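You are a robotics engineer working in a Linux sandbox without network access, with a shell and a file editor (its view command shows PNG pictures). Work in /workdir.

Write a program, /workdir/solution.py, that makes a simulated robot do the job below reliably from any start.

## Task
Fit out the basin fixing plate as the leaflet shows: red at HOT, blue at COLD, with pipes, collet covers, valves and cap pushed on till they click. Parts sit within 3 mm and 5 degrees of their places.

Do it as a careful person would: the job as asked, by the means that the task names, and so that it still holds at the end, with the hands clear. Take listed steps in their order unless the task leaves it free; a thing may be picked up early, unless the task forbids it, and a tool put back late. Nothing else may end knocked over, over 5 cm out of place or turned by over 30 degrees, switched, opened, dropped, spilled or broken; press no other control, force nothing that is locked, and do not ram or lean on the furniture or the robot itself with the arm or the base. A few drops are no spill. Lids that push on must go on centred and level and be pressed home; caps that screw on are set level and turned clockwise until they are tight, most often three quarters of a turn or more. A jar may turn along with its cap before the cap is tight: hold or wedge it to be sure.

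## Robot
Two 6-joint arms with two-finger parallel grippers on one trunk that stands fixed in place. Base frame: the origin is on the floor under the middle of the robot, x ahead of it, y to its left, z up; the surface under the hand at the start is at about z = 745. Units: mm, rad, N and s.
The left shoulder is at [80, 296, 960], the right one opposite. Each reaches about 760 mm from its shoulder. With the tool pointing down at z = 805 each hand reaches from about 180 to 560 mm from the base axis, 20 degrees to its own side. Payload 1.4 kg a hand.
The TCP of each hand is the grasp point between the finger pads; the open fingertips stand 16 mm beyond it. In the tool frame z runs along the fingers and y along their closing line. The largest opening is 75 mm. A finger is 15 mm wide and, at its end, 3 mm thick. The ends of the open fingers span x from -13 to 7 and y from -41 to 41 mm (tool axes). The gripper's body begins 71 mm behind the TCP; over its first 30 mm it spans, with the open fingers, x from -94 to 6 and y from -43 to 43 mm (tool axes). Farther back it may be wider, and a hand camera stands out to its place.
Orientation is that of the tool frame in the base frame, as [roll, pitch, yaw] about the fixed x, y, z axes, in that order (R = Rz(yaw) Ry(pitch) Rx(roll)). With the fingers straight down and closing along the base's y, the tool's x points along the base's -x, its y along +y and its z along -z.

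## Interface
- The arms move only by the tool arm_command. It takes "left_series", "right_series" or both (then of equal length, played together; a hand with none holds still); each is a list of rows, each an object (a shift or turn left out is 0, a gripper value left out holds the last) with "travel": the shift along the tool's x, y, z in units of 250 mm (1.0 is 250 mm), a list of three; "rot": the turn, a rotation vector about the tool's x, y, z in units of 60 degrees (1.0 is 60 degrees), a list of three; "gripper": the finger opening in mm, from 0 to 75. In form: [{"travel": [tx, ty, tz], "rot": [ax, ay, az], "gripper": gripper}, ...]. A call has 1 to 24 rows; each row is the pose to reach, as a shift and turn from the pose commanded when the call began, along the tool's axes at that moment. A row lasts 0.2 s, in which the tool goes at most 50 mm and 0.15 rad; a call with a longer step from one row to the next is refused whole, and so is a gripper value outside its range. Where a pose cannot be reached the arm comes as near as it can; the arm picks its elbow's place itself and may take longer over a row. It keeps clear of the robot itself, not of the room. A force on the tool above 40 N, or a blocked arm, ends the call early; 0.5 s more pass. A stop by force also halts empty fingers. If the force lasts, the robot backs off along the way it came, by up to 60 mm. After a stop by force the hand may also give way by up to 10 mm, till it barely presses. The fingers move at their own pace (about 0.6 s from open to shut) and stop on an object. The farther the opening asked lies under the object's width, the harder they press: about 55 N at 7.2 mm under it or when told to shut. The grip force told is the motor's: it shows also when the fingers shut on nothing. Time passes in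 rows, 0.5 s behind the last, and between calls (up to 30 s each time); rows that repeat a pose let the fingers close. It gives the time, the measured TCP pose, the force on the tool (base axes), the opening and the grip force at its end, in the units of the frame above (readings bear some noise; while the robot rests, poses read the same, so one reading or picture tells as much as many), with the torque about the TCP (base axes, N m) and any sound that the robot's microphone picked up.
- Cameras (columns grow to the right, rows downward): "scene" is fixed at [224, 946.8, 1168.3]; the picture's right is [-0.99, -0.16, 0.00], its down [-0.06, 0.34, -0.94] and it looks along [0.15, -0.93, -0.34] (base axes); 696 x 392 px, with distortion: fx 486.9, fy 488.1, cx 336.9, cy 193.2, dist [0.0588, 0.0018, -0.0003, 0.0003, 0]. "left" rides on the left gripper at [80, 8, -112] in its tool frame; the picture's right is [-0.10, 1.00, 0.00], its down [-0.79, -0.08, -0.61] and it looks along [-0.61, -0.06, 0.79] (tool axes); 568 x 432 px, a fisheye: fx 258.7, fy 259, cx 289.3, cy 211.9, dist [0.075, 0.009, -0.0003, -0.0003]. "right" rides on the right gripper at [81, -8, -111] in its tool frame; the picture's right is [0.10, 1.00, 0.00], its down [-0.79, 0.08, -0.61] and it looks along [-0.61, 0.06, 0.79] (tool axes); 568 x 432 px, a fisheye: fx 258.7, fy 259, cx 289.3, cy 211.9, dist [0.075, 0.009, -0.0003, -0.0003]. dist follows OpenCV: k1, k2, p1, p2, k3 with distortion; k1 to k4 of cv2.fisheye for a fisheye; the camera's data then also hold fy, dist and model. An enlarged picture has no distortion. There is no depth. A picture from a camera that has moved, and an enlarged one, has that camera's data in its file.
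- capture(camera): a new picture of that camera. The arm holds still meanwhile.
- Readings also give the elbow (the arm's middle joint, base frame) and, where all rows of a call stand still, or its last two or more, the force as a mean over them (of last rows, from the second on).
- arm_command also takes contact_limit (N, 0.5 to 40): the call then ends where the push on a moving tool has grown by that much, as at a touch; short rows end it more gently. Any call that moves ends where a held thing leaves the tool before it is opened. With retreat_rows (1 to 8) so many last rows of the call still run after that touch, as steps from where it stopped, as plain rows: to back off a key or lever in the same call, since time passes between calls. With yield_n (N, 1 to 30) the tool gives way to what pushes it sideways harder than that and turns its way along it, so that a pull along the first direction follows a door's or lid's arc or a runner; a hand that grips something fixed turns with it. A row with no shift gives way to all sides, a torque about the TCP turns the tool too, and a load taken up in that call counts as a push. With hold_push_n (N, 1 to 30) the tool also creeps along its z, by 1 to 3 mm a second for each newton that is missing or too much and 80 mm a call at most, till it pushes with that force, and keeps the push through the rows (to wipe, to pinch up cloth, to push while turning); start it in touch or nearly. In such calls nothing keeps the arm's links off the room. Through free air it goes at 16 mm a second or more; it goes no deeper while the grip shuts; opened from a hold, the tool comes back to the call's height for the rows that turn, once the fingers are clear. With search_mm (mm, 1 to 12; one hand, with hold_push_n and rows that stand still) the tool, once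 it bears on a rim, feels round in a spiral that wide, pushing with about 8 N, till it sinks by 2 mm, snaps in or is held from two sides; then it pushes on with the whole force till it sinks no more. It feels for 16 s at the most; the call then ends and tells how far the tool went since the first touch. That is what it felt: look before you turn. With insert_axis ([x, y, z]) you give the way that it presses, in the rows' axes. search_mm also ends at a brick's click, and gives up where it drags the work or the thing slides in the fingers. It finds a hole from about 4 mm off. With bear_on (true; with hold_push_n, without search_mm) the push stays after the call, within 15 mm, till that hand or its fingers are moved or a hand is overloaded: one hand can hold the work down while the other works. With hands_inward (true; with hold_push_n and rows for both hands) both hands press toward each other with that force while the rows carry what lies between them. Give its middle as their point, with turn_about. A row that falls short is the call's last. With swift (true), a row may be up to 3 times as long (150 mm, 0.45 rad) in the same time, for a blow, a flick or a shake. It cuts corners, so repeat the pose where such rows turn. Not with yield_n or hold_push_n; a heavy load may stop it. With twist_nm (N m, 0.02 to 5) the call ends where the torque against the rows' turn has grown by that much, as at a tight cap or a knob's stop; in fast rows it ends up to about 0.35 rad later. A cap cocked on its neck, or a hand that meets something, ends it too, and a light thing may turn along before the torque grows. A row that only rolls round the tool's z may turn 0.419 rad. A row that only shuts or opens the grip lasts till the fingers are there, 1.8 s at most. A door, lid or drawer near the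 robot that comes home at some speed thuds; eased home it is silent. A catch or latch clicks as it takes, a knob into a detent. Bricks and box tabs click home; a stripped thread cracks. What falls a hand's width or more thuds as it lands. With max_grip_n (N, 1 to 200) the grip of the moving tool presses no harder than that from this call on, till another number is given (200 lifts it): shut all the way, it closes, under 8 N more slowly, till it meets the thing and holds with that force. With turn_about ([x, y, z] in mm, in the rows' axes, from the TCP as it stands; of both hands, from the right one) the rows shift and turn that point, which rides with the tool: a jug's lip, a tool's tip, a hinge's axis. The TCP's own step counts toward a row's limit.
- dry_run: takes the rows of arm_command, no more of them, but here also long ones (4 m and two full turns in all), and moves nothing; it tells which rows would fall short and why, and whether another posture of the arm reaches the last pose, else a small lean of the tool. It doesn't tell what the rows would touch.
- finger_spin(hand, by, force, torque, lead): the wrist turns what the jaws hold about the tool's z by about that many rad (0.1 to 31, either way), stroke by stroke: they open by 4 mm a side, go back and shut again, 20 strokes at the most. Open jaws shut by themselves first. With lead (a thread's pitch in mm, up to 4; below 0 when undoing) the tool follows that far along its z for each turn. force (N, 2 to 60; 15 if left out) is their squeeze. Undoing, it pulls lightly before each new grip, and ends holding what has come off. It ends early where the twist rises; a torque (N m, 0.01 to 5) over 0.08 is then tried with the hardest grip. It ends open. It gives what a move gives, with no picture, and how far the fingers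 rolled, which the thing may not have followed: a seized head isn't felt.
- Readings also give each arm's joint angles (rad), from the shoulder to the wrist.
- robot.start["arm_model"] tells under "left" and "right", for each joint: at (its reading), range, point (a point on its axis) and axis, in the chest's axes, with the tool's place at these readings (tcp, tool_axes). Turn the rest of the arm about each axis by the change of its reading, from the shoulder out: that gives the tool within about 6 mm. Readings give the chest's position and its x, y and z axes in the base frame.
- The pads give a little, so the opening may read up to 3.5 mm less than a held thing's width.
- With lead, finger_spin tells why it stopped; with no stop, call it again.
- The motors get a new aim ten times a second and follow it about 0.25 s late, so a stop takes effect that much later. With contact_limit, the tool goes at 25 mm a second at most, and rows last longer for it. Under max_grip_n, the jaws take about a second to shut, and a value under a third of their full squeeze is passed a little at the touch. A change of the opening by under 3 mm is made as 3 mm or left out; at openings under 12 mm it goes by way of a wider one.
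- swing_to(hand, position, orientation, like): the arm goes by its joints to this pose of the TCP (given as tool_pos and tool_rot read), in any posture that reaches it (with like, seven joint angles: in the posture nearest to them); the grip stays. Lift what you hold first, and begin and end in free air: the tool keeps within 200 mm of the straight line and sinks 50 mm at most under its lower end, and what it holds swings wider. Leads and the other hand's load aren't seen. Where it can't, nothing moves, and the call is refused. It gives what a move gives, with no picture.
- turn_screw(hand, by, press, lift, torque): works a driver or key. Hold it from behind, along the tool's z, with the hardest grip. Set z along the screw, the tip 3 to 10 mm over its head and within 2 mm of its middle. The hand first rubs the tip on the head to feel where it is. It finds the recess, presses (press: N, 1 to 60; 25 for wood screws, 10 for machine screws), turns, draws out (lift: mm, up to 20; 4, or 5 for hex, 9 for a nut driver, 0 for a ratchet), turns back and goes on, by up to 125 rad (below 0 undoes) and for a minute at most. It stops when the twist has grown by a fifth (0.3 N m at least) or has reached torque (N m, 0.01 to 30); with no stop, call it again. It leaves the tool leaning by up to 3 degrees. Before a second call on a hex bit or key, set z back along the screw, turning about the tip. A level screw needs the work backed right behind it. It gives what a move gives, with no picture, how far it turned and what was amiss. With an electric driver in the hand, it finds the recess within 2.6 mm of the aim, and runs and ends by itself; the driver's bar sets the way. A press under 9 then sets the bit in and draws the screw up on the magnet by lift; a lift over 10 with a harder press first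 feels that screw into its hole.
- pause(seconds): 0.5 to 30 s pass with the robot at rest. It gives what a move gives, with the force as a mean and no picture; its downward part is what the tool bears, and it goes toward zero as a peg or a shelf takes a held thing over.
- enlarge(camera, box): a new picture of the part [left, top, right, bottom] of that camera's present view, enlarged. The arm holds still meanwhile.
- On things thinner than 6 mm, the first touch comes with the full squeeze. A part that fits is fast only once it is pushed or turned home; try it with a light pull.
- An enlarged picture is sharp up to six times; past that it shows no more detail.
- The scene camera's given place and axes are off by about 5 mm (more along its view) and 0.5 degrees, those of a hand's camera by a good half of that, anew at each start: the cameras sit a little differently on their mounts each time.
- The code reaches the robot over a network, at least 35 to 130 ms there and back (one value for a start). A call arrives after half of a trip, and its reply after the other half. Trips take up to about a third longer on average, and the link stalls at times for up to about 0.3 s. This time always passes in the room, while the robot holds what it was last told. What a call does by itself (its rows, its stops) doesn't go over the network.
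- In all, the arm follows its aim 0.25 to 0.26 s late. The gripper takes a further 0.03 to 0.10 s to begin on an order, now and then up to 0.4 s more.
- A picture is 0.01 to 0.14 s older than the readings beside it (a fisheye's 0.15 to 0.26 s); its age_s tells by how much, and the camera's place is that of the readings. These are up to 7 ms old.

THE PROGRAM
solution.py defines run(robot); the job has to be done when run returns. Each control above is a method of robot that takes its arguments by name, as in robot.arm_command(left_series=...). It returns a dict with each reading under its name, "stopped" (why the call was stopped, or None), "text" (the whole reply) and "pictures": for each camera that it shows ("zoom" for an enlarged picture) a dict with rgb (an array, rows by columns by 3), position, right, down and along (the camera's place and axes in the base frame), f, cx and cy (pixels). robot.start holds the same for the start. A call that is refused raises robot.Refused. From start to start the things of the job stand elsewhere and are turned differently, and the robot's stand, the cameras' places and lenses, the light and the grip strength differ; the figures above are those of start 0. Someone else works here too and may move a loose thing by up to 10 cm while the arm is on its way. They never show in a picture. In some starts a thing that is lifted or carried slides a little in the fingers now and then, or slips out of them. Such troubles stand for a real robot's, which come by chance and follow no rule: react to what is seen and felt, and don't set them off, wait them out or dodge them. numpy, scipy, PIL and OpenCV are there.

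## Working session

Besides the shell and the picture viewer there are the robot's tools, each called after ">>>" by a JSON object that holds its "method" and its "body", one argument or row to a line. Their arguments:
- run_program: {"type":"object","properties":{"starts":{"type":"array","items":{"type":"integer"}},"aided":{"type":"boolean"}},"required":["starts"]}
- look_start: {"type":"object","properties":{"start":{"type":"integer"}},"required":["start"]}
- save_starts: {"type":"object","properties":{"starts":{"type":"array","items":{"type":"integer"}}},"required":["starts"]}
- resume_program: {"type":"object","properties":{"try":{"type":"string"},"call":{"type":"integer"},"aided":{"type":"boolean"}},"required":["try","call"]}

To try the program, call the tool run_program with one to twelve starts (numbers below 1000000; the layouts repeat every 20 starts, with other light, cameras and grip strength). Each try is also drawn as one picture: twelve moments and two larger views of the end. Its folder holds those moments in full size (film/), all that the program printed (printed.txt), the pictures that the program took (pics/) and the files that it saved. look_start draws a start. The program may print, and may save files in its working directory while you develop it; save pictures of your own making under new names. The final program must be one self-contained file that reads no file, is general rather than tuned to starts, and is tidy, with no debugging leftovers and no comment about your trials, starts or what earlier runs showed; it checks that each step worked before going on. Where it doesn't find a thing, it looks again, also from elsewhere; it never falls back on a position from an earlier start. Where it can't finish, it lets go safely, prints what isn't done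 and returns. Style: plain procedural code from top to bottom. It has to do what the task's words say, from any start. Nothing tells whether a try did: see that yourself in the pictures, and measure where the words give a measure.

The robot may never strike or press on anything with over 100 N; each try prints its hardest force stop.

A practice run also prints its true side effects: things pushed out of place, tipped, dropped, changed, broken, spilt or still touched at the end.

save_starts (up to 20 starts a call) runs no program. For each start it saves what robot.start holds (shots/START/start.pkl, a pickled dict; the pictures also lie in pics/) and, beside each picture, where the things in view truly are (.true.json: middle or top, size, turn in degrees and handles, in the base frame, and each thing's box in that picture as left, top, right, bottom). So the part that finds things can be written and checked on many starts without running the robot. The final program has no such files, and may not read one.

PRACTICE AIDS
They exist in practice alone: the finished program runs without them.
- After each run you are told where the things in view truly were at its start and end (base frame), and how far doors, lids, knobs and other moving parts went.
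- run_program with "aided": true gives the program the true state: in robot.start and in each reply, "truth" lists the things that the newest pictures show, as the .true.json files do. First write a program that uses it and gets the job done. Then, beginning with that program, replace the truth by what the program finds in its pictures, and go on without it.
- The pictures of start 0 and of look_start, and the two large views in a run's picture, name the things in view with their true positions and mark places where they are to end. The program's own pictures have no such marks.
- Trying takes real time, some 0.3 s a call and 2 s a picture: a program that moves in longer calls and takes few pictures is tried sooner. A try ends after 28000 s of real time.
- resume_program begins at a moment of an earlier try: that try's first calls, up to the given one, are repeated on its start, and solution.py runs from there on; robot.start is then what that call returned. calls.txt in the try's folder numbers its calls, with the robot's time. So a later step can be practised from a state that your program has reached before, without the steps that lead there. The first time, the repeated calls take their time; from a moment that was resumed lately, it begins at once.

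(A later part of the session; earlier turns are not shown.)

```bash
cd /workdir && cat dev/src/70_survey.py dev/src/65_parts.py
```

```text
# ---------------------------------------------------------------- the first look round

PARKINGS = np.array([(swing, *fold, 1.57, 0) for fold in ((-0.3, 1.7, 1.1), (-0.6, 2.3, 0.8)) for swing in (-0.9, -0.45, -1.35)])
# For the left hand, in the robot's frame: the tool's place, azimuth, tilt and roll.
LOOKS = [(380, 330, 960, 10, 0, 0), (470, 400, 910, 15, 10, -50), (500, 300, 930, 0, 15, 45), (510, 170, 920, -15, 15, 0),
         (520, 60, 930, -30, 35, 0), (450, 60, 930, -65, 25, -40), (400, 80, 920, -25, 5, 60), (330, 150, 880, -20, 10, -60),
         (400, 230, 930, 30, 30, 20), (300, 300, 1000, 0, 25, 0)]


def look_postures(hand, shift):
    side = SIDE[hand]
    tools = [pose(np.add((x, y, z), shift) * (1, side, 1), tool_axes(side * azimuth, tilt)) @ turn(Z, side * roll)
             for x, y, z, azimuth, tilt, roll in LOOKS]
    return [q for q in joints_for(hand, np.array(tools)) if ease(q) > 0]


def choose_parking(hand):
    """The parked posture that keeps farthest out of the scene camera's view of the work."""
    work = np.array([(x, y, z) for x in (480, 640) for y in (-160, 40, 240) for z in (760, 900)], float)
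    lines = np.linspace(work, WORLD["scene"]["T"][:3, 3], 50).reshape(-1, 3)
    ARM[hand]["parked"] = max(PARKINGS, key=lambda q: clearance(lines, arm_shapes(hand, q), 40).min())


def aim_scene_camera(robot):
    """Corrects the scene camera's pose by the plate in its picture."""
    scene, plate = WORLD["scene"], WORLD["plate"]
    scene["T"] = WORLD["base"] @ scene["T"]
    view, axes = snap(robot, "scene", apply(plate, PLATE["middle"]), 150), scene["T"][:3, :3]
    starts = [shifted(plate, axes @ (right, down, 0)) for right in range(-32, 33, 4) for down in range(-32, 33, 4)]
    fits = [fit_pose(PLATE, T, [view], things()[1:], (2, 2, 1.4, 1, 1, 0.7, 0.5, 0.4),
                     near_pose(PLATE, T, (1.5, 1.5, 2), (8, 8, 20), axes))
            for T in sorted(starts, key=lambda T: edge_evidence([view], PLATE, T, [], 1.5))[-4:]]
    T, found = max(fits, key=lambda fit: fit[1])
    scene.update(T=plate @ inverse(T) @ scene["T"], sure=bool(found > 0.45))
    #D log('scene', [round(float(f[1]), 2) for f in fits], axes.T @ (T[:3, 3] - plate[:3, 3]), np.degrees(spin_of(T[:3, :3])) * 10); jpg('scene', view, [(PLATE, T)])


def survey(robot):
    """Looks round with both hands, learns the arms' errors and finds the plate, the leaflet and the parts."""
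    views = []
    for hand in SIDE:
        choose_parking(hand)
        follow(robot, hand, joint_line(posture(hand), ARM[hand]["parked"]), rest=0)
    for shift in ((0, 0, 0), (-25, -20, 25)):
        for hand in SIDE:
            for q in look_postures(hand, shift):
                follow(robot, hand, joint_line(posture(hand), q))
                views.append(snap(robot, hand))
            follow(robot, hand, joint_line(posture(hand), ARM[hand]["parked"]), rest=0)
        points = fit_arms(views, *adjust_bundle(views))
        learn_casts(views)
        plate = find_plate(views)
        if plate is not None:
            WORLD["leaflet"] = find_leaflet(set_work_frame(views, points, plate))
            spot_all(list(PART.values()), views)
            aim_scene_camera(robot)
            return
    raise Trouble("the fixing plate was not found")


# ---------------------------------------------------------------- finding the parts

CORNER, CELLS, CELL = np.array([-390.0, -552.0]), (190, 368), 3.0
LAYERS = np.arange(-6.0, 130, 12)
LEVELS = {0: BENCH, 1: 0.0, 2: 15.0, 3: 28.0, 7: PATCH_TOP}


def rests(kind):
    """The ways in which a part may lie about."""
    if kind == "patch":
        return [turn(Z, yaw) for yaw in range(-90, 90, 10)]
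    if kind in RINGS:
        return [np.eye(4)] + [turn(Z, yaw) @ turn(Y, tilt) for tilt, last in ((30, 360), (90, 180)) for yaw in range(0, last, 45)]
    return [np.eye(4)] + [turn(Z, yaw) @ turn(Y, 90) @ turn(Z, 90) for yaw in range(0, 360, 15)]


def variants(part, T):
    """Poses that fill much the same room as T."""
    if part["kind"] == "valve":
        return [T @ turn(Z, roll) for roll in range(0, 360, 15)]
    if part["kind"] == "patch" or abs(T[2, 2]) > 0.5 and part["kind"] not in RINGS:
        return [T]
    return [T, T @ pose(2 * part["body"]["middle"]) @ turn(X, 180)]


def lowest(body, T):
    return apply(T, body["corners"])[:, 2].min()


def footing():
    """For each level, the cells where something can lie on it."""
    grid = np.mgrid[:CELLS[0], :CELLS[1]].reshape(2, -1).T * CELL + CORNER
    patch = PART["patch"]
    bodies = furniture() + ([(patch["body"], patch["pose"])] if patch["pose"] is not None else [])
    gaps = [[clearance(np.c_[grid, np.full(len(grid), z)], bodies, 12) for z in (level - 3, level + 16)]
            for level in LEVELS.values()]
    return {layer: ((below < 0) & (above > 0)).reshape(CELLS) for layer, (below, above) in zip(LEVELS, gaps)}


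def likeness(volume, body, T, layer):
    """For each cell, how well the tints round it suit the body with its middle there and its underside in that layer."""
    span = np.arange(-int(body["radius"] / CELL) - 4, int(body["radius"] / CELL) + 5) * CELL
    T = shifted(T, -apply(T, body["middle"]) * (1, 1, 0) - lowest(body, T) * Z)
    heights = np.arange(6, apply(T, body["corners"])[:, 2].max(), 12)[:len(LAYERS) - layer]
    cells = np.stack(np.meshgrid(heights, span, span, indexing="ij"), -1)[..., [1, 2, 0]]
    gaps = {tint: clearance(cells.reshape(-1, 3), [(solid([h for h in body["hulls"] if tint_of(h) == tint]), T)], 12)
            for tint in {tint_of(hull) for hull in body["hulls"]}}
    score = 0
    for tint, gap in gaps.items():
        inside, shell = gap < 0, (gap < 10) & (np.min(list(gaps.values()), axis=0) > 3)
        template = (inside / max(inside.sum(), 1) - shell / max(shell.sum(), 1)).reshape(cells.shape[:3])
        score += sum(cv2.filter2D(volume[layer + k][tint], -1, sheet) for k, sheet in enumerate(template)) / len(gaps)
    return score


def guesses(part, volume, ground):
    """Where the part last lay, and the poses at which the tints suggest it, the likeliest places first."""
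    body, others, peaks = part["body"], things(part), []
    for layer in ground:
        allowed = cv2.dilate(ground[layer].astype(np.uint8), np.ones([2 * int(0.7 * body["radius"] / CELL) + 1] * 2, np.uint8))
        for T in rests(part["kind"]) if allowed.any() else ():
            score = likeness(volume, body, T, layer) * allowed
            for cell in np.argwhere((score == cv2.dilate(score, np.ones((15, 15), np.uint8))) & (score > 0.15)):
                at = np.r_[CORNER + CELL * cell - apply(T, body["middle"])[:2], LEVELS[layer] - lowest(body, T)]
                peaks.append((score[tuple(cell)], cell, shifted(T, at)))
    chosen, core = [], body["middle"] + 0.6 * (body["corners"][::4] - body["middle"])
    for score, cell, T in sorted(peaks, key=lambda peak: -peak[0])[:200]:
        in_stand = T[2, 2] > 0.9 and part["kind"] not in RINGS
        neighbours = sum(abs(cell - other).max() < 8 for other, _ in chosen)
        if neighbours < 3 and (in_stand or clearance(apply(T, core), others, 1).min() > -2):
            chosen.append((cell, T))
    lay = part["last"] is not None and lowest(body, part["last"]) < RAIL_TOP + 3
    return [part["last"]] * int(lay) + [T for _, T in chosen[:24]]


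def best_views(views, body, T, others, count=6):
    """The views that show most of a body, and from nearest."""
    points = apply(T, body["corners"][::3])
    worth = [(in_picture(v, project(v, points)) & ~hidden(points, v["T"][:3, 3], others + v["hand"])).mean()
             / np.linalg.norm(points.mean(0) - v["T"][:3, 3]) for v in views]
    return [views[k] for k in np.argsort(worth)[::-1][:count] if worth[k] > 0]


def colour_match(views, body, T):
    """How far a body at T has its own tints in the views (0 to 1), and the area (mm2 a view) that bears it out."""
    sums, evidence = np.zeros((len(TINTS), 2)), 0.0
    views = [view for view in views if view["camera"] in ARM]
    for view in views:
        eye, labels = view["T"][:3, 3], np.full(view["rgb"].shape[:2], 255, np.uint8)
        distances = np.linalg.norm(apply(T, body["middles"]) - eye, axis=1)
        for k in np.argsort(-distances):
            pixels = project(view, apply(T, body["hulls"][k]["corners"])).clip(-5000, 5000)
            cv2.fillConvexPoly(labels, cv2.convexHull(pixels.round().astype(np.int32)), tint_of(body["hulls"][k]))
        inside = labels < 255
        values, labels = tints(view)[inside], labels[inside]
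        own, shown = values[np.arange(len(labels)), labels], values[:, -1]
        area = (distances.mean() / view["focal"][0]) ** 2
        np.add.at(sums, labels, area * np.c_[own, shown])
        evidence += area * (own - shown / 2).sum() / len(views)
    shown = sums[:, 1] > 30
    return (sums[shown, 0] / sums[shown, 1]).mean() if shown.any() else 0.0, evidence


def laid_flat(part, T):
    """T made level on what it stands on or on its seat's axis, if it nearly is so.

    A lying pipe is rolled till its x points down.
    """
    body, kind = part["body"], part["kind"]
    if on_its_axis(part, T) and kind != "patch":
        seat = seat_of(part)
        return pose((*seat[:2, 3], max(T[2, 3], seat[2, 3])), aligned(T[:3, 2], Z) @ T[:3, :3])
    if kind in ("pipe", "waste") and abs(T[2, 2]) < 0.7:
        return T @ turn(Z, heading(-T[2, :2]))
    flat = nudged(T, np.r_[spin_of(aligned(T[:3, 2], np.sign(T[2, 2]) * Z)), 0, 0, 0], apply(T, body["middle"]))
    levels = np.array([BENCH, 0] + {"pipe": [CUP_FLOOR], "waste": [CUP_FLOOR], "patch": [RAIL_TOP]}.get(kind, []))
    rise = min(levels - lowest(body, flat), key=abs)
    upright, within = (0.99, 1.6) if kind in RINGS else (0.995, 3) if kind == "patch" else (0.98, 3)
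    resting = abs(rise) < within or lowest(body, flat) < BENCH
    return shifted(flat, rise * Z) if abs(T[2, 2]) > upright and resting else T


def near_rest(part, aim, turns, shifts):
    """Equations that keep a fit near a pose and, where the part lies low, just touching the board or the bench."""
    body = part["body"]
    near = near_pose(body, aim, turns, shifts)
    if lowest(body, aim) > 10 or part["kind"] == "patch" or aim[2, 2] > 0.95 and part["kind"] not in RINGS:
        return near

    def equations(T):
        points = apply(T, part["skin"])
        gaps = clearance(points, GROUND)
        point, (rows, wanted) = points[gaps.argmin()], near(T)
        normal = (clearance(point + 0.1 * np.eye(3), GROUND) - gaps.min()) / 0.1
        touch = np.r_[np.cross(point - apply(T, body["middle"]), normal), normal]
        return np.vstack([rows, 10 * touch]), np.r_[wanted, -10 * gaps.min()]

    return equations


def best_variant(part, T, views, others, turns=(20, 20, 30), shifts=(10, 10, 4)):
    """Fits the likeliest variants of a pose; returns the best one and the share of its edges found."""
    body = part["body"]

    def worth(fit):
        unlikely = 0.5 * (fit[2, 2] < -0.5) + (lowest(body, fit) < lowest(body, T) - 5)
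        return (edge_evidence(views, body, fit, others) + colour_match(views, body, fit)[1] / 20) * (1 - unlikely)

    fits = [fit_pose(body, start, views, others, (1.4, 1, 0.7, 0.5, 0.4), near_rest(part, start, turns, shifts), 200)
            for start in sorted(variants(part, T), key=worth)[-3:]]
    #D log('   variants', [(round(float(worth(f[0])), 1), round(float(f[1]), 2)) for f in fits])
    return max(fits, key=lambda fit: worth(fit[0]))


def likelihood(part, middle):
    """How far a place is to be believed: less where the part was sought in vain, or far from where it last was."""
    far = part["last"] is not None and np.linalg.norm((middle - part["last"][:3, 3])[:2]) > 170
    return (0.85 if far else 1) * 0.75 ** sum(np.linalg.norm(middle - place) < 20 for place in part["missed"])


def spot(part, views, volume, ground):
    """The part's likeliest pose on the given ground, and how well it suits the views."""
    body, others, rough = part["body"], things(part), []
    for count, guess in enumerate(guesses(part, volume, ground)):
        if count > 3 and max((fit[0] for fit in rough), default=0) > 0.55:
            break
        near = best_views(views, body, guess, others)
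        hold = near_pose(body, guess, (20, 20, 30), (10, 10, 4))
        T, found = fit_pose(body, guess, near, others, (4, 3, 2, 1.4, 1, 0.6), hold, 100)
        colours = min(colour_match(near, body, T)[0] + 0.35, 1)
        colours *= 0.85 if part["kind"] in RINGS and T[2, 2] < 0.97 else 1
        middle = apply(T, body["middle"])[None]
        if colours > 0.6 and clearance(middle, others)[0] > -2 and clearance(middle, WORLD["leaflet"])[0] > 20:
            colours *= likelihood(part, middle[0])
            rough.append((found * colours, colours, T, near))
    fits = [(*best_variant(part, T, near, others), colours) for _, colours, T, near in sorted(rough, key=lambda fit: -fit[0])[:2]]
    #D log('spot', part['name'], [(round(float(f), 2), round(float(c), 2), apply(T, body['middle']).round().astype(int).tolist(), round(angle(T[:3, 2], Z))) for f, c, T, _ in sorted(rough, key=lambda f: -f[0])[:5]], [round(float(f[1]), 2) for f in fits])
    T, found, colours = max(fits, key=lambda fit: fit[1] * fit[2], default=(None, 0, 0))
    return T, found * colours


def spot_on_axis(part, views):
    """The part's likeliest pose at or on the way down to its seat, and how well it suits the views."""
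    body, others = part["body"], things(part)
    starts = [seat_of(part) @ pose(up * Z) for up in np.arange(0, part["entry"] - part["seat"][2, 3], 3)]
    near = best_views(views, body, starts[0], others)
    T = max(starts, key=lambda start: edge_evidence(near, body, start, others, 1.5))
    T = fit_pose(body, T, near, others, (3, 2, 1.4), near_pose(body, T, (3, 3, 10), (2, 2, 4)))[0]
    T, found = best_variant(part, T, near, others, (3, 3, 10), (2, 2, 3))
    #D log('spot on axis', part['name'], found, colour_match(near, body, T)[0], show(T), heading(T[:3, 0]))
    return T, (found - 0.08) * min(colour_match(near, body, T)[0] + 0.35, 1)


def spot_all(parts, views):
    """Notes where the parts are. They are sought on the bench and the board first, and failing that higher up."""
    volume = [np.ascontiguousarray(overhead(views, CORNER, CELLS, z, CELL)[0].transpose(2, 0, 1)) for z in LAYERS]
    by_shade = [np.delete(sheets, TINTS.index("plain"), 0) for sheets in volume]
    ground = footing()
    low, high = ({layer: ground[layer] for layer in layers} for layers in ((0, 1), (2, 3, 7)))
    for part in sorted(parts, key=lambda part: -part["body"]["radius"]):
        fits = [spot(part, views, volume, low)]
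        if fits[0][1] < 0.45 and part["kind"] in ("waste", "rose", "collar"):
            fits.append(spot(part, views, by_shade, low))
        if max(score for _, score in fits) < 0.4 or part["kind"] == "patch":
            fits.append(spot(part, views, volume, high))
        if part["last"] is not None and np.linalg.norm((part["last"] - seat_of(part))[:2, 3]) < 20:
            fits.append(spot_on_axis(part, views))
        T, score = max(fits, key=lambda fit: fit[1])
        part["pose"] = laid_flat(part, T) if score > 0.33 else None
        #D log('  found', part['name'], score)
```

```bash
cd /workdir && cat dev/src/80_skills.py
```

```text
# ---------------------------------------------------------------- looking at parts

def look_closely(robot, hand, point, radius):
    """Enlarged pictures from the hand and, across its view, from the scene camera and the other hand unless that is parked."""
    cameras = [hand] + ["scene"] * int(WORLD["scene"]["sure"]) + [OTHER[hand]] * (not is_parked(OTHER[hand]))
    return [snap(robot, camera, point, radius) for camera in cameras]


def look_at_plate(robot, hand, point, radius, part, T):
    """Pictures of a part at the plate, in the frame of the arm's readings, and the move from the work frame to that one."""
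    views, patch = look_closely(robot, hand, point, radius), PART["patch"]
    body, at = (patch["body"], patch["pose"]) if patch["fitted"] and part is not patch else (PLATE, WORLD["plate"])
    others = [thing for thing in things(part) if thing[0] is not body] + [(part["body"], T)]
    hold = near_pose(body, at, (0.15, 0.15, 0.15), (1, 1, 0.7))
    fits = [fit_pose(body, at, [view], others, (2, 1.4, 1, 0.7, 0.5, 0.35, 0.3), hold) for view in views]
    shifts = [new @ inverse(at) if found > 0.25 else np.eye(4) for new, found in fits]
    #D log('  anchor', *[x for (new, found), shift in zip(fits, shifts) for x in (found, apply(shift, point) - point)])
    return [dict(view, T=shifts[0] @ inverse(shift) @ view["T"]) for view, shift in zip(views, shifts)], shifts[0]


def refit(part, views):
    """A part's pose in close views, sought from several starts round where it was seen, and the share of its edges found."""
    body, T, others = part["body"], part["pose"], things(part)
    lean, height = (1, 0.3) if T[2, 2] > 1 - 1e-9 else (8, 3)

    def best_fit(starts):
        fits = [fit_pose(body, start, views, others, (3, 2, 1.4, 1, 0.7),
                         near_rest(part, start, (lean, lean, 15), (8, 8, height)), 200)[0] for start in starts]
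        return max(fits, key=lambda fit: edge_evidence(views, body, fit, others))

    around = [shifted(T, (x, y, 0)) for x in range(-16, 17, 4) for y in range(-16, 17, 4)]
    T = best_fit([T] + sorted(around, key=lambda start: edge_evidence(views[:1], body, start, [], 1.5))[-3:])
    if part["kind"] in RINGS and (lean > 1 or fit_pose(body, T, views, others, (0.4,))[1] < 0.5):
        lean, height, middle = 8, 3, apply(T, body["middle"])
        level = nudged(T, np.r_[spin_of(aligned(T[:3, 2], Z)), 0, 0, 0], middle)
        T = best_fit([T, level] + [nudged(level, np.r_[turn(Z, yaw)[:3, 0] * tilt, 0, 0, 0], middle)
                                   for tilt in (0.35, 0.7) for yaw in range(0, 360, 45)])
    return best_variant(part, T, views, others, (lean, lean, 10), (5, 5, height))


def confirm(robot, hand, part):
    """Takes a close look at a part; tells whether it still lies about where it was seen, and notes just where."""
    body, point = part["body"], apply(part["pose"], part["body"]["middle"])
    views = [snap(robot, hand, point, body["radius"] + 22)]
    #D dump('confirm_%d' % _ST['n'], dict(views=views, name=part['name'], pose=part['pose']))
    T, found = refit(part, views)
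    colours = colour_match(views, body, T)[0]
    #D log('  confirm', part['name'], found, colours, show(T), 'moved', np.array(apart(T, part['pose']))); jpgs('confirm', views, [(body, T)])
    seen_anew = any(np.linalg.norm(point - place) < 8 for place in part["missed"])
    if found < 0.3 or colours < 0.25 and not (seen_anew and found > 0.5):
        part["missed"].append(point)
        return False
    if part["kind"] not in ("valve", "patch"):
        T = pose(T[:3, 3], aligned(part["pose"][:3, 2], T[:3, 2]) @ part["pose"][:3, :3])
    part["pose"] = laid_flat(part, T)
    return True


def outward(hand, point):
    return heading(point - apply(WORLD["base"], (60, 300 * SIDE[hand], 0)))


def is_free(hand, q):
    return ease(q) > 0.1 and room(hand, q, 75, in_the_way(hand)) > 24


def viewpoints(hand, point):
    """Postures from which the hand's camera shows a point from well above and from different sides."""
    result = []
    for swing, aside in ((0, 0), (35, 80), (-35, -80)):
        tools = [pose(point + 60 * Z, tool_axes(outward(hand, point) + swing, tilt)) @ pose((-25, aside, -80))
                 for tilt in (-10, 10, 30, 50)]
        result += [q for q in (motor_angles(hand, T) for T in tools) if is_free(hand, q)][:1]
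    return result


def watch(robot, hand):
    """Brings the other hand to where its camera shows most of the part in this one, and of what lies below that."""
    other, body, T = OTHER[hand], ARM[hand]["part"]["body"], held_pose(hand)
    middle, corners = apply(T, body["middle"]), apply(T, skin(body, 15))
    points, arm = np.vstack([corners, corners - 100 * Z]), arm_shapes(hand, ARM[hand]["q"])

    def shown(at):
        view = dict(ARM[other]["lens"], T=at @ ARM[other]["mount"])
        return (in_picture(view, project(view, points)) & ~hidden(points, view["T"][:3, 3], arm + fingers(at, 75))).mean()

    tools = [pose(middle, tool_axes(outward(other, middle) + swing, tilt)) @ pose((out, 0, -170))
             for tilt in (20, 30, 40, 50) for swing in (0, 20, -20, 40, -40, 60, -60) for out in (10, 50)]
    tools = [at for at in tools if is_free(other, motor_angles(other, at))]
    if tools:
        #D log('  watch', len(tools), shown(max(tools, key=shown)), angle(max(tools, key=shown)[:3, 2], -Z), heading(max(tools, key=shown)[:3, 2]))
        travel(robot, other, max(tools, key=shown), grip=75)


def search(robot, part):
    """Finds a part anew: first round where it last was, then with both hands all over the bench.

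    After each search in vain, the next one looks from other places.
    """
    lose_sight_of(part)
    aside = 30 * turn(Z, 137 * part["sought"])[:3, 0] * bool(part["sought"])
    views, near = [], None if part["last"] is None else apply(part["last"], part["body"]["middle"]) * (1, 1, 0.3)
    hands = sorted(SIDE, key=lambda hand: 0 if near is None else -SIDE[hand] * apply(inverse(WORLD["base"]), near)[1])
    rounds = [] if near is None else [(hands[0], viewpoints(hands[0], near + 2 * aside))]
    rounds += [(hand, look_postures(hand, shift + aside)[first::2])
               for first, shift in ((0, (0, 0, 40)), (1, (-20, 0, 40))) for hand in hands]
    for hand, postures in rounds:
        park(robot, OTHER[hand])
        for q in postures:
            if room(hand, q, 75, in_the_way(hand)) > 20:
                travel(robot, hand, q, grip=75)
                views.append(snap(robot, hand))
        if views:
            #D dump('search_%d' % _ST['n'], dict(views=views, name=part['name'])); save_state('search')
            spot_all([part], views)
        if part["pose"] is not None:
            return
    part["sought"] += 1
    raise Trouble(f"the {part['name']} was not found")


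def find_in_hand(hand, views):
    """Notes how the part lies in the fingers now; it may have slid."""
    arm, at = ARM[hand], tool(hand)
    body, T, flat = arm["part"]["body"], at @ arm["held"], arm["part"]["kind"] == "patch"
    axes = at[:3, :3] if flat else np.c_[np.cross(at[:3, 1], T[:3, 2]), at[:3, 1], T[:3, 2]]

    def fit_from(start):
        hold = near_pose(body, start, (2.5, 6, 2.5) if flat else (1, 6, 6), (4, 2 if flat else 0.7, 4), axes)
        return fit_pose(body, start, views, things(), (3, 2, 1.4, 1, 0.7, 0.5, 0.35, 0.3), hold)

    swings, downs = (range(-12, 13, 4), range(-4, 17, 4)) if flat else (range(-40, 41, 8), range(-8, 5, 4))
    slides = [nudged(T, np.r_[np.radians(swing) * axes[:, 1], axes @ (out, 0, down)], apply(at, TIP * Z))
              for swing in swings for out in range(-8, 9, 4) for down in downs]
    starts = [T] + sorted(slides, key=lambda start: edge_evidence(views, body, start, [], 1.2))[-2:]
    fits = [fit_from(start) for start in starts]
    new, found = max(fits, key=lambda fit: fit[1] - 0.002 * sum(apart(fit[0], T)))
    #D log('  in hand', [round(float(f[1]), 2) for f in fits], 'shift', axes.T @ (new[:3, 3] - T[:3, 3]), 'turn', axes.T @ np.degrees(spin_of(new[:3, :3] @ T[:3, :3].T)))
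    if found < 0.25:
        raise Trouble(f"the {arm['part']['name']} is not as expected in the fingers")
    arm["held"] = inverse(at) @ new
    #D jpgs('inhand', views, [(body, new)])


def look_in_hand(robot, hand):
    body = ARM[hand]["part"]["body"]
    find_in_hand(hand, look_closely(robot, hand, apply(held_pose(hand), body["middle"]), body["radius"] + 15))


def find_seat(part, goal, views, shift, carried):
    """The seat as these views show it, by the pipe that the part goes on or else by the plate."""
    below = [other for other in PART.values() if other["kind"] in ("pipe", "waste") and other["fitted"]
             and other["seat"][1, 3] == part["seat"][1, 3] and part["kind"] != "patch"]
    body, T, lean = (below[0]["body"], below[0]["pose"], 0.5) if below else (PLATE, WORLD["plate"], 0.15)
    others = [(other, shift @ at) for other, at in things() if other is not body] + [carried]
    hold = near_pose(body, shift @ T, (lean, lean, 0.15), (1, 1, 0.7))
    new = fit_pose(body, shift @ T, views, others, (1.4, 1, 0.7, 0.5, 0.35, 0.3), hold)[0]
    #D log('  seat', 0.0, show(new), 'moved', new[:3, 3] - (shift @ T)[:3, 3]); jpgs('hover', views, [(body, new), carried])
    if not below:
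        return new @ inverse(T) @ goal
    return pose(apply(new, (goal[2, 3] - FLOOR) * Z), aligned(goal[:3, 2], new[:3, 2]) @ goal[:3, :3])


def is_home(robot, hand, part):
    """Looks where a part has come to lie, if need be from more sides, and tells whether that is its seat."""
    body, start, seat = part["body"], laid_flat(part, part["pose"]), seat_of(part)
    point, views = apply(start, body["middle"]), []
    for q in [None] + viewpoints(hand, point):
        if q is not None:
            travel(robot, hand, q)
        more, shift = look_at_plate(robot, hand, point, max(body["radius"] + 15, 55), part, start)
        back = inverse(shift)
        views += [dict(view, T=back @ view["T"], hand=[(piece, back @ at) for piece, at in view["hand"]]) for view in more]
        hold = near_pose(body, start, (2, 2, 5), (1.5, 1.5, 3))
        T, found = fit_pose(body, start, views, things(part), (3, 2, 1.4, 1, 0.7, 0.5, 0.35, 0.3), hold)
        local = inverse(seat) @ T
        twist = (heading(local[:3, 0]) + 90) % 180 - 90 if part["kind"] == "patch" else heading(local[:3, 0])
        #D log('  home?', part['name'], found, show(local), 'twist', twist); jpgs('home', views[-2:], [(body, T)] + things(part)[:1] + things(part)[4 + len(WORLD['leaflet']):])
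        seated = np.linalg.norm(apply(T - seat, body["middle"] * Z)) < 2.5 and angle(local[:3, 2], Z) < 4
        if found > 0.25 and seated and (abs(twist) < 4 or part["kind"] not in ("valve", "patch")):
            part["pose"] = seat @ pose((0, 0, 0) if part["kind"] in CLICKING else (*local[:2, 3], 0)) @ turn(Z, twist)
            return True
    part["pose"] = laid_flat(part, T)
    if found <= 0.25:
        lose_sight_of(part)
    return False


# ---------------------------------------------------------------- handling parts

HOVER = 12.0
TRIALS = [(0, 0), (0, 0), (0, 0), (1.2, 0), (-1.2, 0), (0, 1.2), (0, -1.2), (0, 0)]


def park(robot, hand):
    if not is_parked(hand):
        travel(robot, hand, ARM[hand]["parked"])


def shut_on(robot, hand, part):
    """Shuts the fingers; tells whether they then stand as wide as the part is."""
    send(robot, hand, [ARM[hand]["aim"]], grip=0, max_grip_n=PATCH_SQUEEZE if part["kind"] == "patch" else 200)
    return -5 < ARM[hand]["opening"] - WIDTH[part["kind"]] < 2.5


def as_gripped(part, held):
    """A part's pose in the tool's axes once the fingers have drawn it between their faces."""
    axis = held[:3, 2]
    wanted = np.sign(axis[1]) * Y if part["kind"] == "patch" else unit(axis * (1, 0, 1))
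    held = nudged(held, np.r_[spin_of(aligned(axis, wanted)), 0, 0, 0], TIP * Z)
    return shifted(held, -apply(held, 6 * Z)[1] * Y)


def take(robot, hand, part, grasp):
    """Grips a part. Returns False, with the hand empty, if the part lies otherwise than was planned for."""
    arm, planned = ARM[hand], reach_pose(part, part["pose"], grasp)
    park(robot, OTHER[hand])
    travel(robot, hand, planned @ pose(-STAND_OFF * Z), grip=opening_for(part, True))
    if not confirm(robot, hand, part):
        lose_sight_of(part)
        return False
    target = reach_pose(part, part["pose"], grasp)
    if max(apart(planned, target)) > 15 or grip_room(hand, part, part["pose"], grasp, True, things(part)) < -1.75 * LEEWAY:
        return False
    tips = apply(target, TIP * Z)
    glide(robot, hand, target @ pose(-16 * Z))
    settle(robot, hand, target @ pose(-16 * Z), tips - 16 * target[:3, 2], 2.5, 2.5, 3, tries=3)
    glide(robot, hand, shifted(target, 0.7 * Z), pace=4)
    settle(robot, hand, target, tips, 1.3, 0.8, 2, tries=6)
    held = inverse(tool(hand)) @ part["pose"]
    #D log('  at grasp', (inverse(target) @ tool(hand) @ pose(TIP * Z))[:3, 3] - TIP * Z, apart(target, tool(hand))[1], arm['force'])
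    if np.linalg.norm(apply(tool(hand), TIP * Z) - tips) > 4.5:
        let_go(robot, hand, opening_for(part, True))
        raise Trouble(f"the fingers do not get round the {part['name']}")
    if is_low_patch(part, part["pose"]):
        glide(robot, hand, tipped(part["pose"], grasp, 1) @ grasp, pace=3, free=False)
        held = inverse(grasp)
    if not shut_on(robot, hand, part):
        #D log('  bad grip', arm['opening'])
        let_go(robot, hand, opening_for(part, True))
        raise Trouble(f"the fingers missed the {part['name']}")
    arm.update(part=part, held=as_gripped(part, held), load=WEIGHT[part["kind"]])
    lose_sight_of(part)
    #D status('gripped', hand)
    return True


def let_go(robot, hand, opening):
    """Opens the fingers and draws them back; a part that they held is taken to stay where it is."""
    arm = ARM[hand]
    if arm["part"]:
        arm["part"]["pose"] = held_pose(hand)
    arm.update(part=None, held=None, load=0.0)
    send(robot, hand, [arm["aim"]], grip=opening)
    glide(robot, hand, tool(hand) @ pose(-STAND_OFF * Z), pace=6, free=False)
    regain_aim(robot, hand)


def lift(robot, hand):
    glide(robot, hand, shifted(tool(hand), rise_for(ARM[hand]["part"], held_pose(hand)) * Z), pace=6, free=False)
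    #D status('lifted', hand)


def carry_over(robot, hand, goal):
    """Brings the part in the hand above its goal."""
    travel(robot, hand, shifted(goal, rise_for(ARM[hand]["part"], goal) * Z) @ inverse(ARM[hand]["held"]))


def hand_over(robot, hand, grasp):
    """The other hand takes the patch from this one."""
    giver, other = ARM[hand], OTHER[hand]
    part = giver["part"]
    watch(robot, hand)
    look_in_hand(robot, hand)
    target = held_pose(hand) @ grasp
    travel(robot, other, target @ pose(-STAND_OFF * Z), grip=50)
    glide(robot, other, target, pace=5)
    settle(robot, other, target, target[:3, 3], 2, 2, 1.5, tries=5)
    held = inverse(tool(other)) @ held_pose(hand)
    if not shut_on(robot, other, part):
        let_go(robot, other, 50)
        raise Trouble("the second hand missed the patch")
    ARM[other].update(part=part, held=as_gripped(part, held), load=giver["load"])
    giver.update(part=None, held=None, load=0.0)
    follow(robot, other, [posture(other)], free=False)
    follow(robot, hand, [posture(hand)], grip=50, free=False)
    let_go(robot, hand, 50)
    #D status('handed', other)
    park(robot, hand)


def set_down(robot, hand, goal):
    """Puts the part in the hand down on the board or the bench."""
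    arm = ARM[hand]
    part = arm["part"]
    middle = apply(goal, part["body"]["middle"])
    above = shifted(goal, 4 * Z) @ inverse(arm["held"])
    glide(robot, hand, above, pace=6)
    settle(robot, hand, above, middle + 4 * Z, 4, 1.5, 1, tries=5)
    for _ in range(3):
        gap = lowest(part["body"], held_pose(hand)) - lowest(part["body"], goal)
        if gap > 0.3:
            glide(robot, hand, shifted(tool(hand), -(gap + 1) * Z), pace=2, free=False)
    #D status('set down', hand)
    let_go(robot, hand, opening_for(part, True))
    part["pose"] = shifted(goal, (apply(part["pose"], part["body"]["middle"]) - middle) * (1, 1, 0))


def press(robot, hand, forces, depth=-np.inf):
    """Pushes the held part straight down with each force (N) in turn, till it clicks or sinks to a depth; then eases off."""
    arm, clicks = ARM[hand], heard(*CLICKS)
    middle = arm["trail"].mean(0)
    easy = arm["q"] + middle
    for force in forces:
        aim = chain(hand, easy + give(hand, posture(hand), -force * Z, arm["held"][:3, 3]))[1]
        done = send(robot, hand, [between(arm["aim"], aim, share) for share in (0.33, 0.66, 1, 1, 1, 1)])
        #D status('press %d' % force, hand)
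        if heard(*CLICKS) > clicks or held_pose(hand)[2, 3] < depth or not done:
            break
    send(robot, hand, [between(arm["aim"], chain(hand, arm["q"] + middle)[1], share) for share in (0.33, 0.66, 1, 1, 1)])
    #D status('eased', hand)
    check_grip(hand)


def is_over(robot, hand, mouth, point):
    """Looks whether the foot of the part in the hand is in line with a mouth, however it has swung in the fingers."""
    arm = ARM[hand]
    part, held = arm["part"], arm["held"]
    find_in_hand(hand, look_at_plate(robot, hand, point, max(part["body"]["radius"] + 15, 55), part, held_pose(hand))[0])
    off = held_pose(hand)[:3, 3] - mouth
    #D log('  over?', off)
    if np.hypot(*off[:2]) > 3.5 or off[2] > -3.5:
        return False
    arm["held"] = held
    return True


def thread(robot, hand, goal, entry, hover):
    """Starts the part in the hand into or over what it meets with its foot at that height; returns its seat as seen."""
    arm = ARM[hand]
    part, up = arm["part"], entry - goal[2, 3]
    body, degrees = part["body"], 0.5 if part["kind"] == "patch" else 2.0
    for trial, offset in enumerate(TRIALS):
        above = goal @ pose((up + hover) * Z)
        glide(robot, hand, above @ inverse(arm["held"]), pace=5, free=not trial)
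        settle(robot, hand, above @ inverse(arm["held"]), above[:3, 3], 2, 2, degrees, tries=4)
        point = apply(goal, (up + body["middle"][2]) * Z)
        if (part["kind"] == "patch" or trial > 1) and is_parked(OTHER[hand]):
            watch(robot, hand)
        views, shift = look_at_plate(robot, hand, point, max(body["radius"] + 15, 55), part, held_pose(hand))
        find_in_hand(hand, views)
        if angle(held_pose(hand)[:3, 2], goal[:3, 2]) > 6:
            if grip_room(hand, part, goal, inverse(arm["held"]), False, things()) < -1.75 * LEEWAY:
                raise Trouble(f"the {part['name']} has swung too far in the fingers")
            continue
        seat = find_seat(part, goal, views, shift, (body, held_pose(hand)))
        mouth = apply(seat, up * Z)
        stroke = motion_matrix(hand, posture(hand), mouth)[3:, 1]
        start = mouth + 3.5 * stroke / stroke[2] + (*offset, 0)
        settle(robot, hand, pose(start, seat[:3, :3]) @ inverse(arm["held"]), start, 0.55, 1.5, degrees)
        #D log('  settled', held_pose(hand)[:3, 3] - start, angle(held_pose(hand)[:3, 2], Z))
        if angle(held_pose(hand)[:3, 2], seat[:3, 2]) > 5:
            raise Trouble(f"the {part['name']} cannot be held upright over its seat")
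        step = (held_pose(hand)[2, 3] - mouth[2] + 8) / -stroke[2] * np.eye(6)[1]
        follow(robot, hand, [posture(hand) + step * share for share in np.linspace(0.2, 1, 5)], free=False)
        #D log('  stroke', trial, held_pose(hand)[:3, 3] - mouth); status('stroke', hand)
        if held_pose(hand)[2, 3] > mouth[2] - 5:
            press(robot, hand, [3, 6, 9], mouth[2] - 5.5)
        went = held_pose(hand)[:3, 3] - mouth
        if went[2] < -5 and (np.hypot(*went[:2]) < 3.5 or is_over(robot, hand, mouth, point)):
            return seat
        glide(robot, hand, shifted(tool(hand), (hover - went[2]) * Z), pace=4, free=False)
    raise Trouble(f"the {part['name']} does not go on")


def slide_down(robot, hand, seat):
    """Lowers the part in the hand by short steps, so that it is not wedged where it catches; returns its height over the seat."""
    arm, stalls = ARM[hand], 0
    slack = 3.5 if arm["part"]["kind"] in CLICKING else 1

    def height():
        return held_pose(hand)[2, 3] - seat[2, 3]

    while stalls < 4:
        aim = height() - 17 if height() > 24 else -1
        glide(robot, hand, seat @ pose(aim * Z) @ inverse(arm["held"]), pace=4, free=False)
        #D status('down', hand)
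        if height() < slack:
            break
        if aim < 0 or height() > aim + 7:
            stalls += 1
            press(robot, hand, [6])
    return height()


def push_home(robot, hand, seat):
    """Slides the part in the hand down to its seat, presses it home and lets go."""
    part, clicks, pops = ARM[hand]["part"], heard(*CLICKS), heard("pop")
    park(robot, OTHER[hand])
    if slide_down(robot, hand, seat) < 24 and part["kind"] in CLICKING and heard(*CLICKS) == clicks:
        press(robot, hand, [10, 16, 22, 28, 34])
    let_go(robot, hand, opening_for(part, False))
    part["clicked"] = (part["clicked"] or heard(*CLICKS) > clicks) and heard("pop") == pops
```

```bash
cd /workdir && cat dev/src/90_job.py dev/src/60_find.py dev/src/35_kit.py
```

```text
# ---------------------------------------------------------------- the job

def put_aside(robot, hand, avoid=NOWHERE):
    """Sets the part in the hand down on a free spot; on its seat's axis it just lets go."""
    part = ARM[hand]["part"]
    if on_its_axis(part, held_pose(hand)):
        return let_go(robot, hand, opening_for(part, False))
    goal = plan_lay_down(hand, avoid)
    carry_over(robot, hand, goal)
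    set_down(robot, hand, goal)


def put_straight_down(robot, hand):
    """Lowers the part in the hand to whatever is below it, and lets go."""
    arm = ARM[hand]
    points = apply(tool(hand), np.vstack([apply(arm["held"], arm["part"]["skin"]), hand_skin(hand, arm["opening"])]))
    drop = next((down for down in range(0, 500, 2) if clearance(points - down * Z, things()).min() < 2), 0)
    glide(robot, hand, shifted(tool(hand), -drop * Z), free=False)
    let_go(robot, hand, opening_for(arm["part"], True))


def move_aside(robot, part, hand, grasp, avoid):
    """Takes a part as it lies and puts it on a free spot, away from the points to avoid."""
    if take(robot, hand, part, grasp):
        lift(robot, hand)
        look_in_hand(robot, hand)
        put_aside(robot, hand, avoid)
    search(robot, part)


def make_room(robot, part):
    """Where no grip leads to a part's seat, moves that part or else a loose one that is in the hand's way.

    If neither can be done, the next try makes do with smaller margins round the hand.
    """
    grip = plan_pick_up(part, things(part)) if part["kind"] != "patch" else None
    if grip:
        return move_aside(robot, part, *grip, part["pose"][None, :3, 3])
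    loose = [other for other in PART.values()
             if other is not part and other["kind"] != "patch" and not other["fitted"] and other["pose"] is not None]
    grip = plan_leg(part, things(part, *loose)) or plan_pick_up(part, things(part, *loose))
    if grip:
        hand, grasp = grip[:2]
        at = reach_pose(part, part["pose"], grasp)
        way = np.vstack([apply(at @ pose(-back * Z), PALM_SKIN[hand]) for back in (-70, 0, STAND_OFF)])
        spares = [grip_room(hand, part, part["pose"], grasp, True, [(other["body"], other["pose"])]) for other in loose]
        for other in [loose[k] for k in np.argsort(spares) if spares[k] < 0]:
            grip = plan_pick_up(other, things(other))
            if grip:
                return move_aside(robot, other, *grip, way[way[:, 2] < 90])
    part["margin_cut"] = min(part["margin_cut"] + 1, 3)
    raise Trouble(f"no grip was found for the {part['name']}")


def advance(robot, part):
    """Takes a part one leg of its way to its seat."""
    if part["pose"] is None:
        search(robot, part)
    leg = plan_leg(part, things(part))
    if leg is None:
        return make_room(robot, part)
    hand, grasp, goal, *onward = leg
    started = on_its_axis(part, part["pose"])
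    if not take(robot, hand, part, grasp):
        return
    if started:
        now = held_pose(hand)
        seat = goal if part["kind"] in ("valve", "patch") else pose(goal[:3, 3], aligned(now[:3, 2], Z) @ now[:3, :3])
    else:
        lift(robot, hand)
        if onward:
            travel(robot, hand, goal @ inverse(ARM[hand]["held"]))
            hand_over(robot, hand, onward[0])
            hand, goal = OTHER[hand], onward[1]
        carry_over(robot, hand, goal)
        if not on_its_axis(part, goal):
            look_in_hand(robot, hand)
            return set_down(robot, hand, goal)
        #D save_state('over ' + part['name'])
        seat = thread(robot, hand, goal, part["entry"], HOVER)
        if part["kind"] == "patch":
            seat = thread(robot, hand, goal, PIN_TOP, 5)
    push_home(robot, hand, seat)
    part["fitted"] = is_home(robot, hand, part) and (part["clicked"] or part["kind"] not in CLICKING)


def recover(robot):
    """After a trouble, empties the hands and parks them."""
    for hand, arm in sorted(ARM.items(), key=lambda item: item[1]["part"] is not None):
        for put_down in (put_aside, put_aside, put_aside, put_straight_down):
            try:
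                if arm["part"]:
                    put_down(robot, hand)
                park(robot, hand)
                break
            except (Trouble, robot.Refused) as trouble:
                print(f"While clearing the {hand} hand: {trouble}.")
                send(robot, hand, [shifted(arm["aim"], 25 * Z)] * 3)


def fit_part(robot, part):
    """Works at a part till it is seen in its seat and, if it is one that clicks, has been heard to."""
    for _ in range(16):
        if part["fitted"] or part["broken"] or any(arm["part"] for arm in ARM.values()):
            break
        try:
            #D save_state(part['name'])
            advance(robot, part)
        except (Trouble, robot.Refused) as trouble:
            print(f"Trying again: {trouble}.")
            part["mishaps"] += [tool(hand) for hand in SIDE if not is_parked(hand)]
            recover(robot)
            lose_sight_of(part)
    if not part["fitted"]:
        raise Trouble(f"the {part['name']} could not be fitted")


def run(robot):
    wake(robot)
    list_parts()
    try:
        survey(robot)
        for part in PART.values():
            fit_part(robot, part)
            #D log('====', part['name'], part['fitted'])
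    except (Trouble, robot.Refused) as trouble:
        print(f"Stopped: {trouble}.")
    recover(robot)
    missing = [part["name"] for part in PART.values() if not part["fitted"]]
    print("Not fitted: " + ", ".join(missing) + "." if missing else "All parts are fitted.")


# ---------------------------------------------------------------- finding the plate

# Grey, white and chrome are all plain. As the bench is so too in places, what is also lighter or darker than it is distinct.
TINTS = ("red", "blue", "orange", "green", "plain", "distinct")


def soft(value, width):
    return np.clip(0.5 + value / (2 * width), 0, 1)


def log_colours(rgb):
    """Logarithms of red over green and of green over blue."""
    logs = np.log(cv2.GaussianBlur(rgb.astype(np.float32), (0, 0), 0.7) + 6)
    return logs[..., :2] - logs[..., 1:]


def learn_casts(views):
    """Each camera's colour cast, from the grey fingers in its pictures."""
    for hand, arm in ARM.items():
        arm["cast"] = np.median(np.concatenate([log_colours(v["rgb"])[(free_of_hand(v, 0) == 0) & (v["rgb"].min(2) > 20)]
                                                for v in views if v["camera"] == hand]), axis=0)


def shade(rgb, mask):
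    """Logarithm of how much lighter each pixel is than most of those in the mask round it."""
    light = cv2.GaussianBlur(rgb.max(2), (0, 0), 0.7)
    around = cv2.medianBlur(np.where(mask, light, np.uint8(np.median(light))), 91)
    return np.log((light + 6.0) / (around + 6.0)).astype(np.float32)


def tints(view):
    """For each pixel how much it is of each tint, and last whether it shows anything but the hand."""
    if "tints" not in view:
        a, b = (log_colours(view["rgb"]) - ARM[view["camera"]]["cast"]).transpose(2, 0, 1)
        free = free_of_hand(view, 2) > 0
        plain = soft(0.15 - a - b, 0.07) * soft(0.3 + a + b, 0.1) * soft(0.17 - abs(a - b), 0.05)
        lighter = shade(view["rgb"], free)
        maps = [soft(a - b - 0.4, 0.15) * soft(a - 0.45, 0.1), soft(-a - b - 0.45, 0.15),
                soft(a - 0.45, 0.06) * soft(b - 0.38, 0.06) * soft(0.45 - a + b, 0.15),
                soft(b - a - 0.19, 0.05) * soft(-a - 0.06, 0.04) * soft(b + 0.05, 0.05),
                plain, np.maximum(plain * soft(abs(lighter) - 0.14, 0.07), soft(-lighter - 0.55, 0.1)), np.ones_like(a)]
        view["tints"] = np.stack(maps, 2) * free[..., None]
    return view["tints"]


def tint_of(hull):
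    return TINTS.index(hull["colour"] if hull["colour"] in TINTS else "plain")


def overhead(views, origin, size, height, step=2.0):
    """The tints of a level plane (rows along x, columns along y) as a mean of the views, and how well it is seen."""
    grid = np.mgrid[:size[0], :size[1]].reshape(2, -1).T * step + origin
    points = np.c_[grid, np.full(len(grid), height)]
    total = np.zeros((*size, len(TINTS) + 1), np.float32)
    for view in views:
        ray = view["T"][:3, 3] - points
        distance = np.linalg.norm(ray, axis=1)
        pixels = project(view, points)
        weight = in_picture(view, pixels) * (ray[:, 2] / distance).clip(0) * np.minimum(300 / distance, 1) ** 2
        pixels = pixels.reshape(*size, 2).clip(-9, 9999).astype(np.float32)
        total += cv2.remap(tints(view), pixels, None, cv2.INTER_NEAREST) * weight.reshape(*size, 1)
    return total[..., :-1] / (total[..., -1:] + 0.02), total[..., -1]


def find_plate(views):
    """The plate's pose in the robot's frame, from its two labels and then from its edges."""
    origin, step, label_height = np.array([200.0, -450.0]), 2.0, 769.0
    maps = overhead(views, origin, (300, 450), label_height, step)[0]
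    spots = np.mgrid[-45:46, -56:57].transpose(1, 2, 0) * step
    fields = dict(red=(-56, PITCH, 9, 22), blue=(-56, -PITCH, 9, 22), plain=(-28, 0, 12, 95))
    peaks = []
    for yaw in range(-45, 46, 5):
        x, y = (spots @ spin(np.radians(yaw) * Z)[:2, :2]).transpose(2, 0, 1)
        score = 1.0
        for tint, (x0, y0, long, wide) in fields.items():
            beyond = np.maximum(abs(x - x0) - long, abs(y - y0) - wide)
            inside, border = beyond < 0, (beyond > 3) & (beyond < 9) & (tint != "plain")
            template = inside / inside.sum() - border / max(border.sum(), 1)
            score = score * cv2.filter2D(maps[..., TINTS.index(tint)].copy(), -1, template).clip(0)
        at = origin + step * np.array(np.unravel_index(score.argmax(), score.shape))
        peaks.append((score.max(), pose((*at, label_height - 12)) @ turn(Z, yaw)))
    for _, T in sorted(peaks, key=lambda peak: -peak[0])[:6]:
        T, found = fit_pose(PLATE, T, views, blurs=(4, 3, 3, 2, 2, 1.4, 1.4, 1, 1, 0.7, 0.7, 0.5, 0.5))
        #D log('plate', _, found, T[:3, 3], np.degrees(spin_of(T[:3, :3])))
        if found > 0.33:
            return T
    return None


def level_with(points):
    """Equations that lay the board's top and the bench on the feature points."""
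    def equations(T):
        local = apply(inverse(T), points)
        on_board = (abs(local[:, 0] + 20) < 140) & (abs(local[:, 1]) < 440)
        off = local[:, 2] - np.where(on_board, 0, BENCH)
        weight = 1.5 / (1 + off ** 2) * (np.hypot(local[:, 0], local[:, 1]) < 600)
        arms = np.cross(points - apply(T, BOARD["middle"]), T[:3, 2])
        return weight[:, None] * np.c_[arms, np.tile(T[:3, 2], (len(points), 1))], weight * off
    return equations


def refit_plate(views):
    """The plate has a little play between its cleats."""
    hold = near_pose(PLATE, WORLD["plate"], (0.01, 0.01, 1), (2, 2, 0.01))
    WORLD["plate"] = fit_pose(PLATE, WORLD["plate"], views, (), (1, 0.7, 0.5, 0.35), hold)[0]


def set_work_frame(views, points, plate):
    """Lays the work frame on the board; returns the feature points in it."""
    board = fit_pose(BOARD, plate, views, [(PLATE, plate)], hold=level_with(points))[0]
    WORLD.update(base=inverse(board) @ WORLD["base"], plate=np.eye(4))
    refit_plate([placed(view) for view in views])
    #D log('board', board[:3, 3], np.degrees(spin_of(board[:3, :3])), 'plate', WORLD['plate'][:3, 3], np.degrees(spin_of(WORLD['plate'][:3, :3])))
    return apply(inverse(board), points)


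def find_leaflet(points):
    """The leaflet with its stand as an obstacle, from the feature points on its slanted face."""
    points = points[(points[:, 0] > 115) & (points[:, 0] < 420) & (abs(points[:, 1]) < 450) & (points[:, 2] > 10)]
    if len(points) < 30:
        return []
    rows, weight = np.c_[points[:, 1:], np.ones(len(points))], np.ones((len(points), 1))
    for _ in range(20):
        plane = np.linalg.lstsq(weight * rows, weight[:, 0] * points[:, 0], rcond=None)[0]
        weight = 1 / np.hypot(1, (rows @ plane - points[:, 0]) / 2)[:, None]
    face = points[weight[:, 0] > 0.5]
    middle, half, top = (face[:, 1].max() + face[:, 1].min()) / 2, np.ptp(face[:, 1]) / 2 + 30, face[:, 2].max() + 25
    back = plane[1] * top + 15
    body = shape([slabs([(z, plane[1] * z - 3, back, -half, half) for z in (BENCH, top)], "white")])
    return [(body, pose((plane[0] * middle + plane[2], middle, 0)) @ turn(Z, -np.degrees(np.arctan(plane[0]))))]

# In the leaflet's order: name, kind, colour, place across the plate, height of the part's foot when it is home,
# and the height at which the foot meets what it goes into or over.
KIT = [("red pipe", "pipe", "red", PITCH, FLOOR, BRASS_TOP),
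       ("blue pipe", "pipe", "blue", -PITCH, FLOOR, BRASS_TOP),
       ("red collet cover", "cover", "red", PITCH, BRASS_TOP, PIPE_TOP),
       ("blue collet cover", "cover", "blue", -PITCH, BRASS_TOP, PIPE_TOP),
       ("waste pipe", "waste", "grey", 0, FLOOR, WASTE_TOP),
       ("patch", "patch", "green", 0, BLOCK_TOP, PIPE_TOP),
       ("hot rose", "rose", "chrome", PITCH, PATCH_TOP, PIPE_TOP),
       ("cold rose", "rose", "chrome", -PITCH, PATCH_TOP, PIPE_TOP),
       ("collar", "collar", "white", 0, PATCH_TOP, WASTE_PIPE_TOP),
       ("red valve", "valve", "red", PITCH, PIPE_TOP - 20, PIPE_TOP),
       ("blue valve", "valve", "blue", -PITCH, PIPE_TOP - 20, PIPE_TOP),
       ("cap", "cap", "orange", 0, WASTE_PIPE_TOP - 16, WASTE_PIPE_TOP)]
RINGS = ("cover", "rose", "collar", "cap")
CLICKING = ("pipe", "cover", "waste", "valve", "cap")
CLICKS = ("snap", "click")
# The patch is brittle and is held with no more than this force (N).
PATCH_SQUEEZE = 22
# Across the grip (mm), the heights of grips above the foot (mm) and the weight (N).
WIDTH = dict(pipe=15, cover=30, waste=32, patch=12, rose=50, collar=56, valve=33.4, cap=41)
GRIP_HEIGHTS = dict(pipe=(66, 50, 25), cover=(0,), waste=(70, 52, 34, 16), rose=(0,), collar=(0,), valve=(54,), cap=(11,))
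WEIGHT = dict(pipe=0.1, cover=0.05, waste=0.2, patch=2.0, rose=0.2, collar=0.15, valve=1.0, cap=0.1)


def list_parts():
    for name, kind, colour, across, home, entry in KIT:
        body = part_shape(kind, colour)
        PART[name] = dict(name=name, kind=kind, body=body, skin=skin(body, 4), seat=pose((0, across, home)), entry=entry,
                          pose=None, last=None, sought=0, missed=[], mishaps=[], margin_cut=0,
                          clicked=False, broken=False, fitted=False)


def seat_of(part):
    return WORLD["plate"] @ part["seat"]


def on_its_axis(part, T):
    """Whether a part at T is in or over what it is to go in or over."""
    local = inverse(seat_of(part)) @ T
    return np.hypot(*local[:2, 3]) < 8 and local[2, 2] > 0.97 and -6 < local[2, 3] < part["entry"] - part["seat"][2, 3] - 1


def lose_sight_of(part):
    """Forgets a part's pose, but for where to look for it first."""
    if part["pose"] is not None:
        part.update(last=part["pose"], pose=None)


def furniture():
    return [(PLATE, WORLD["plate"]), (BOARD, np.eye(4)), (BENCH_TOP, np.eye(4)), (PLINTH, WORLD["base"]), *WORLD["leaflet"]]


def things(*without):
    """The furniture and all parts whose place is known, but for the given ones."""
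    return furniture() + [(part["body"], part["pose"]) for part in PART.values()
                          if part["pose"] is not None and not any(part is other for other in without)]
```

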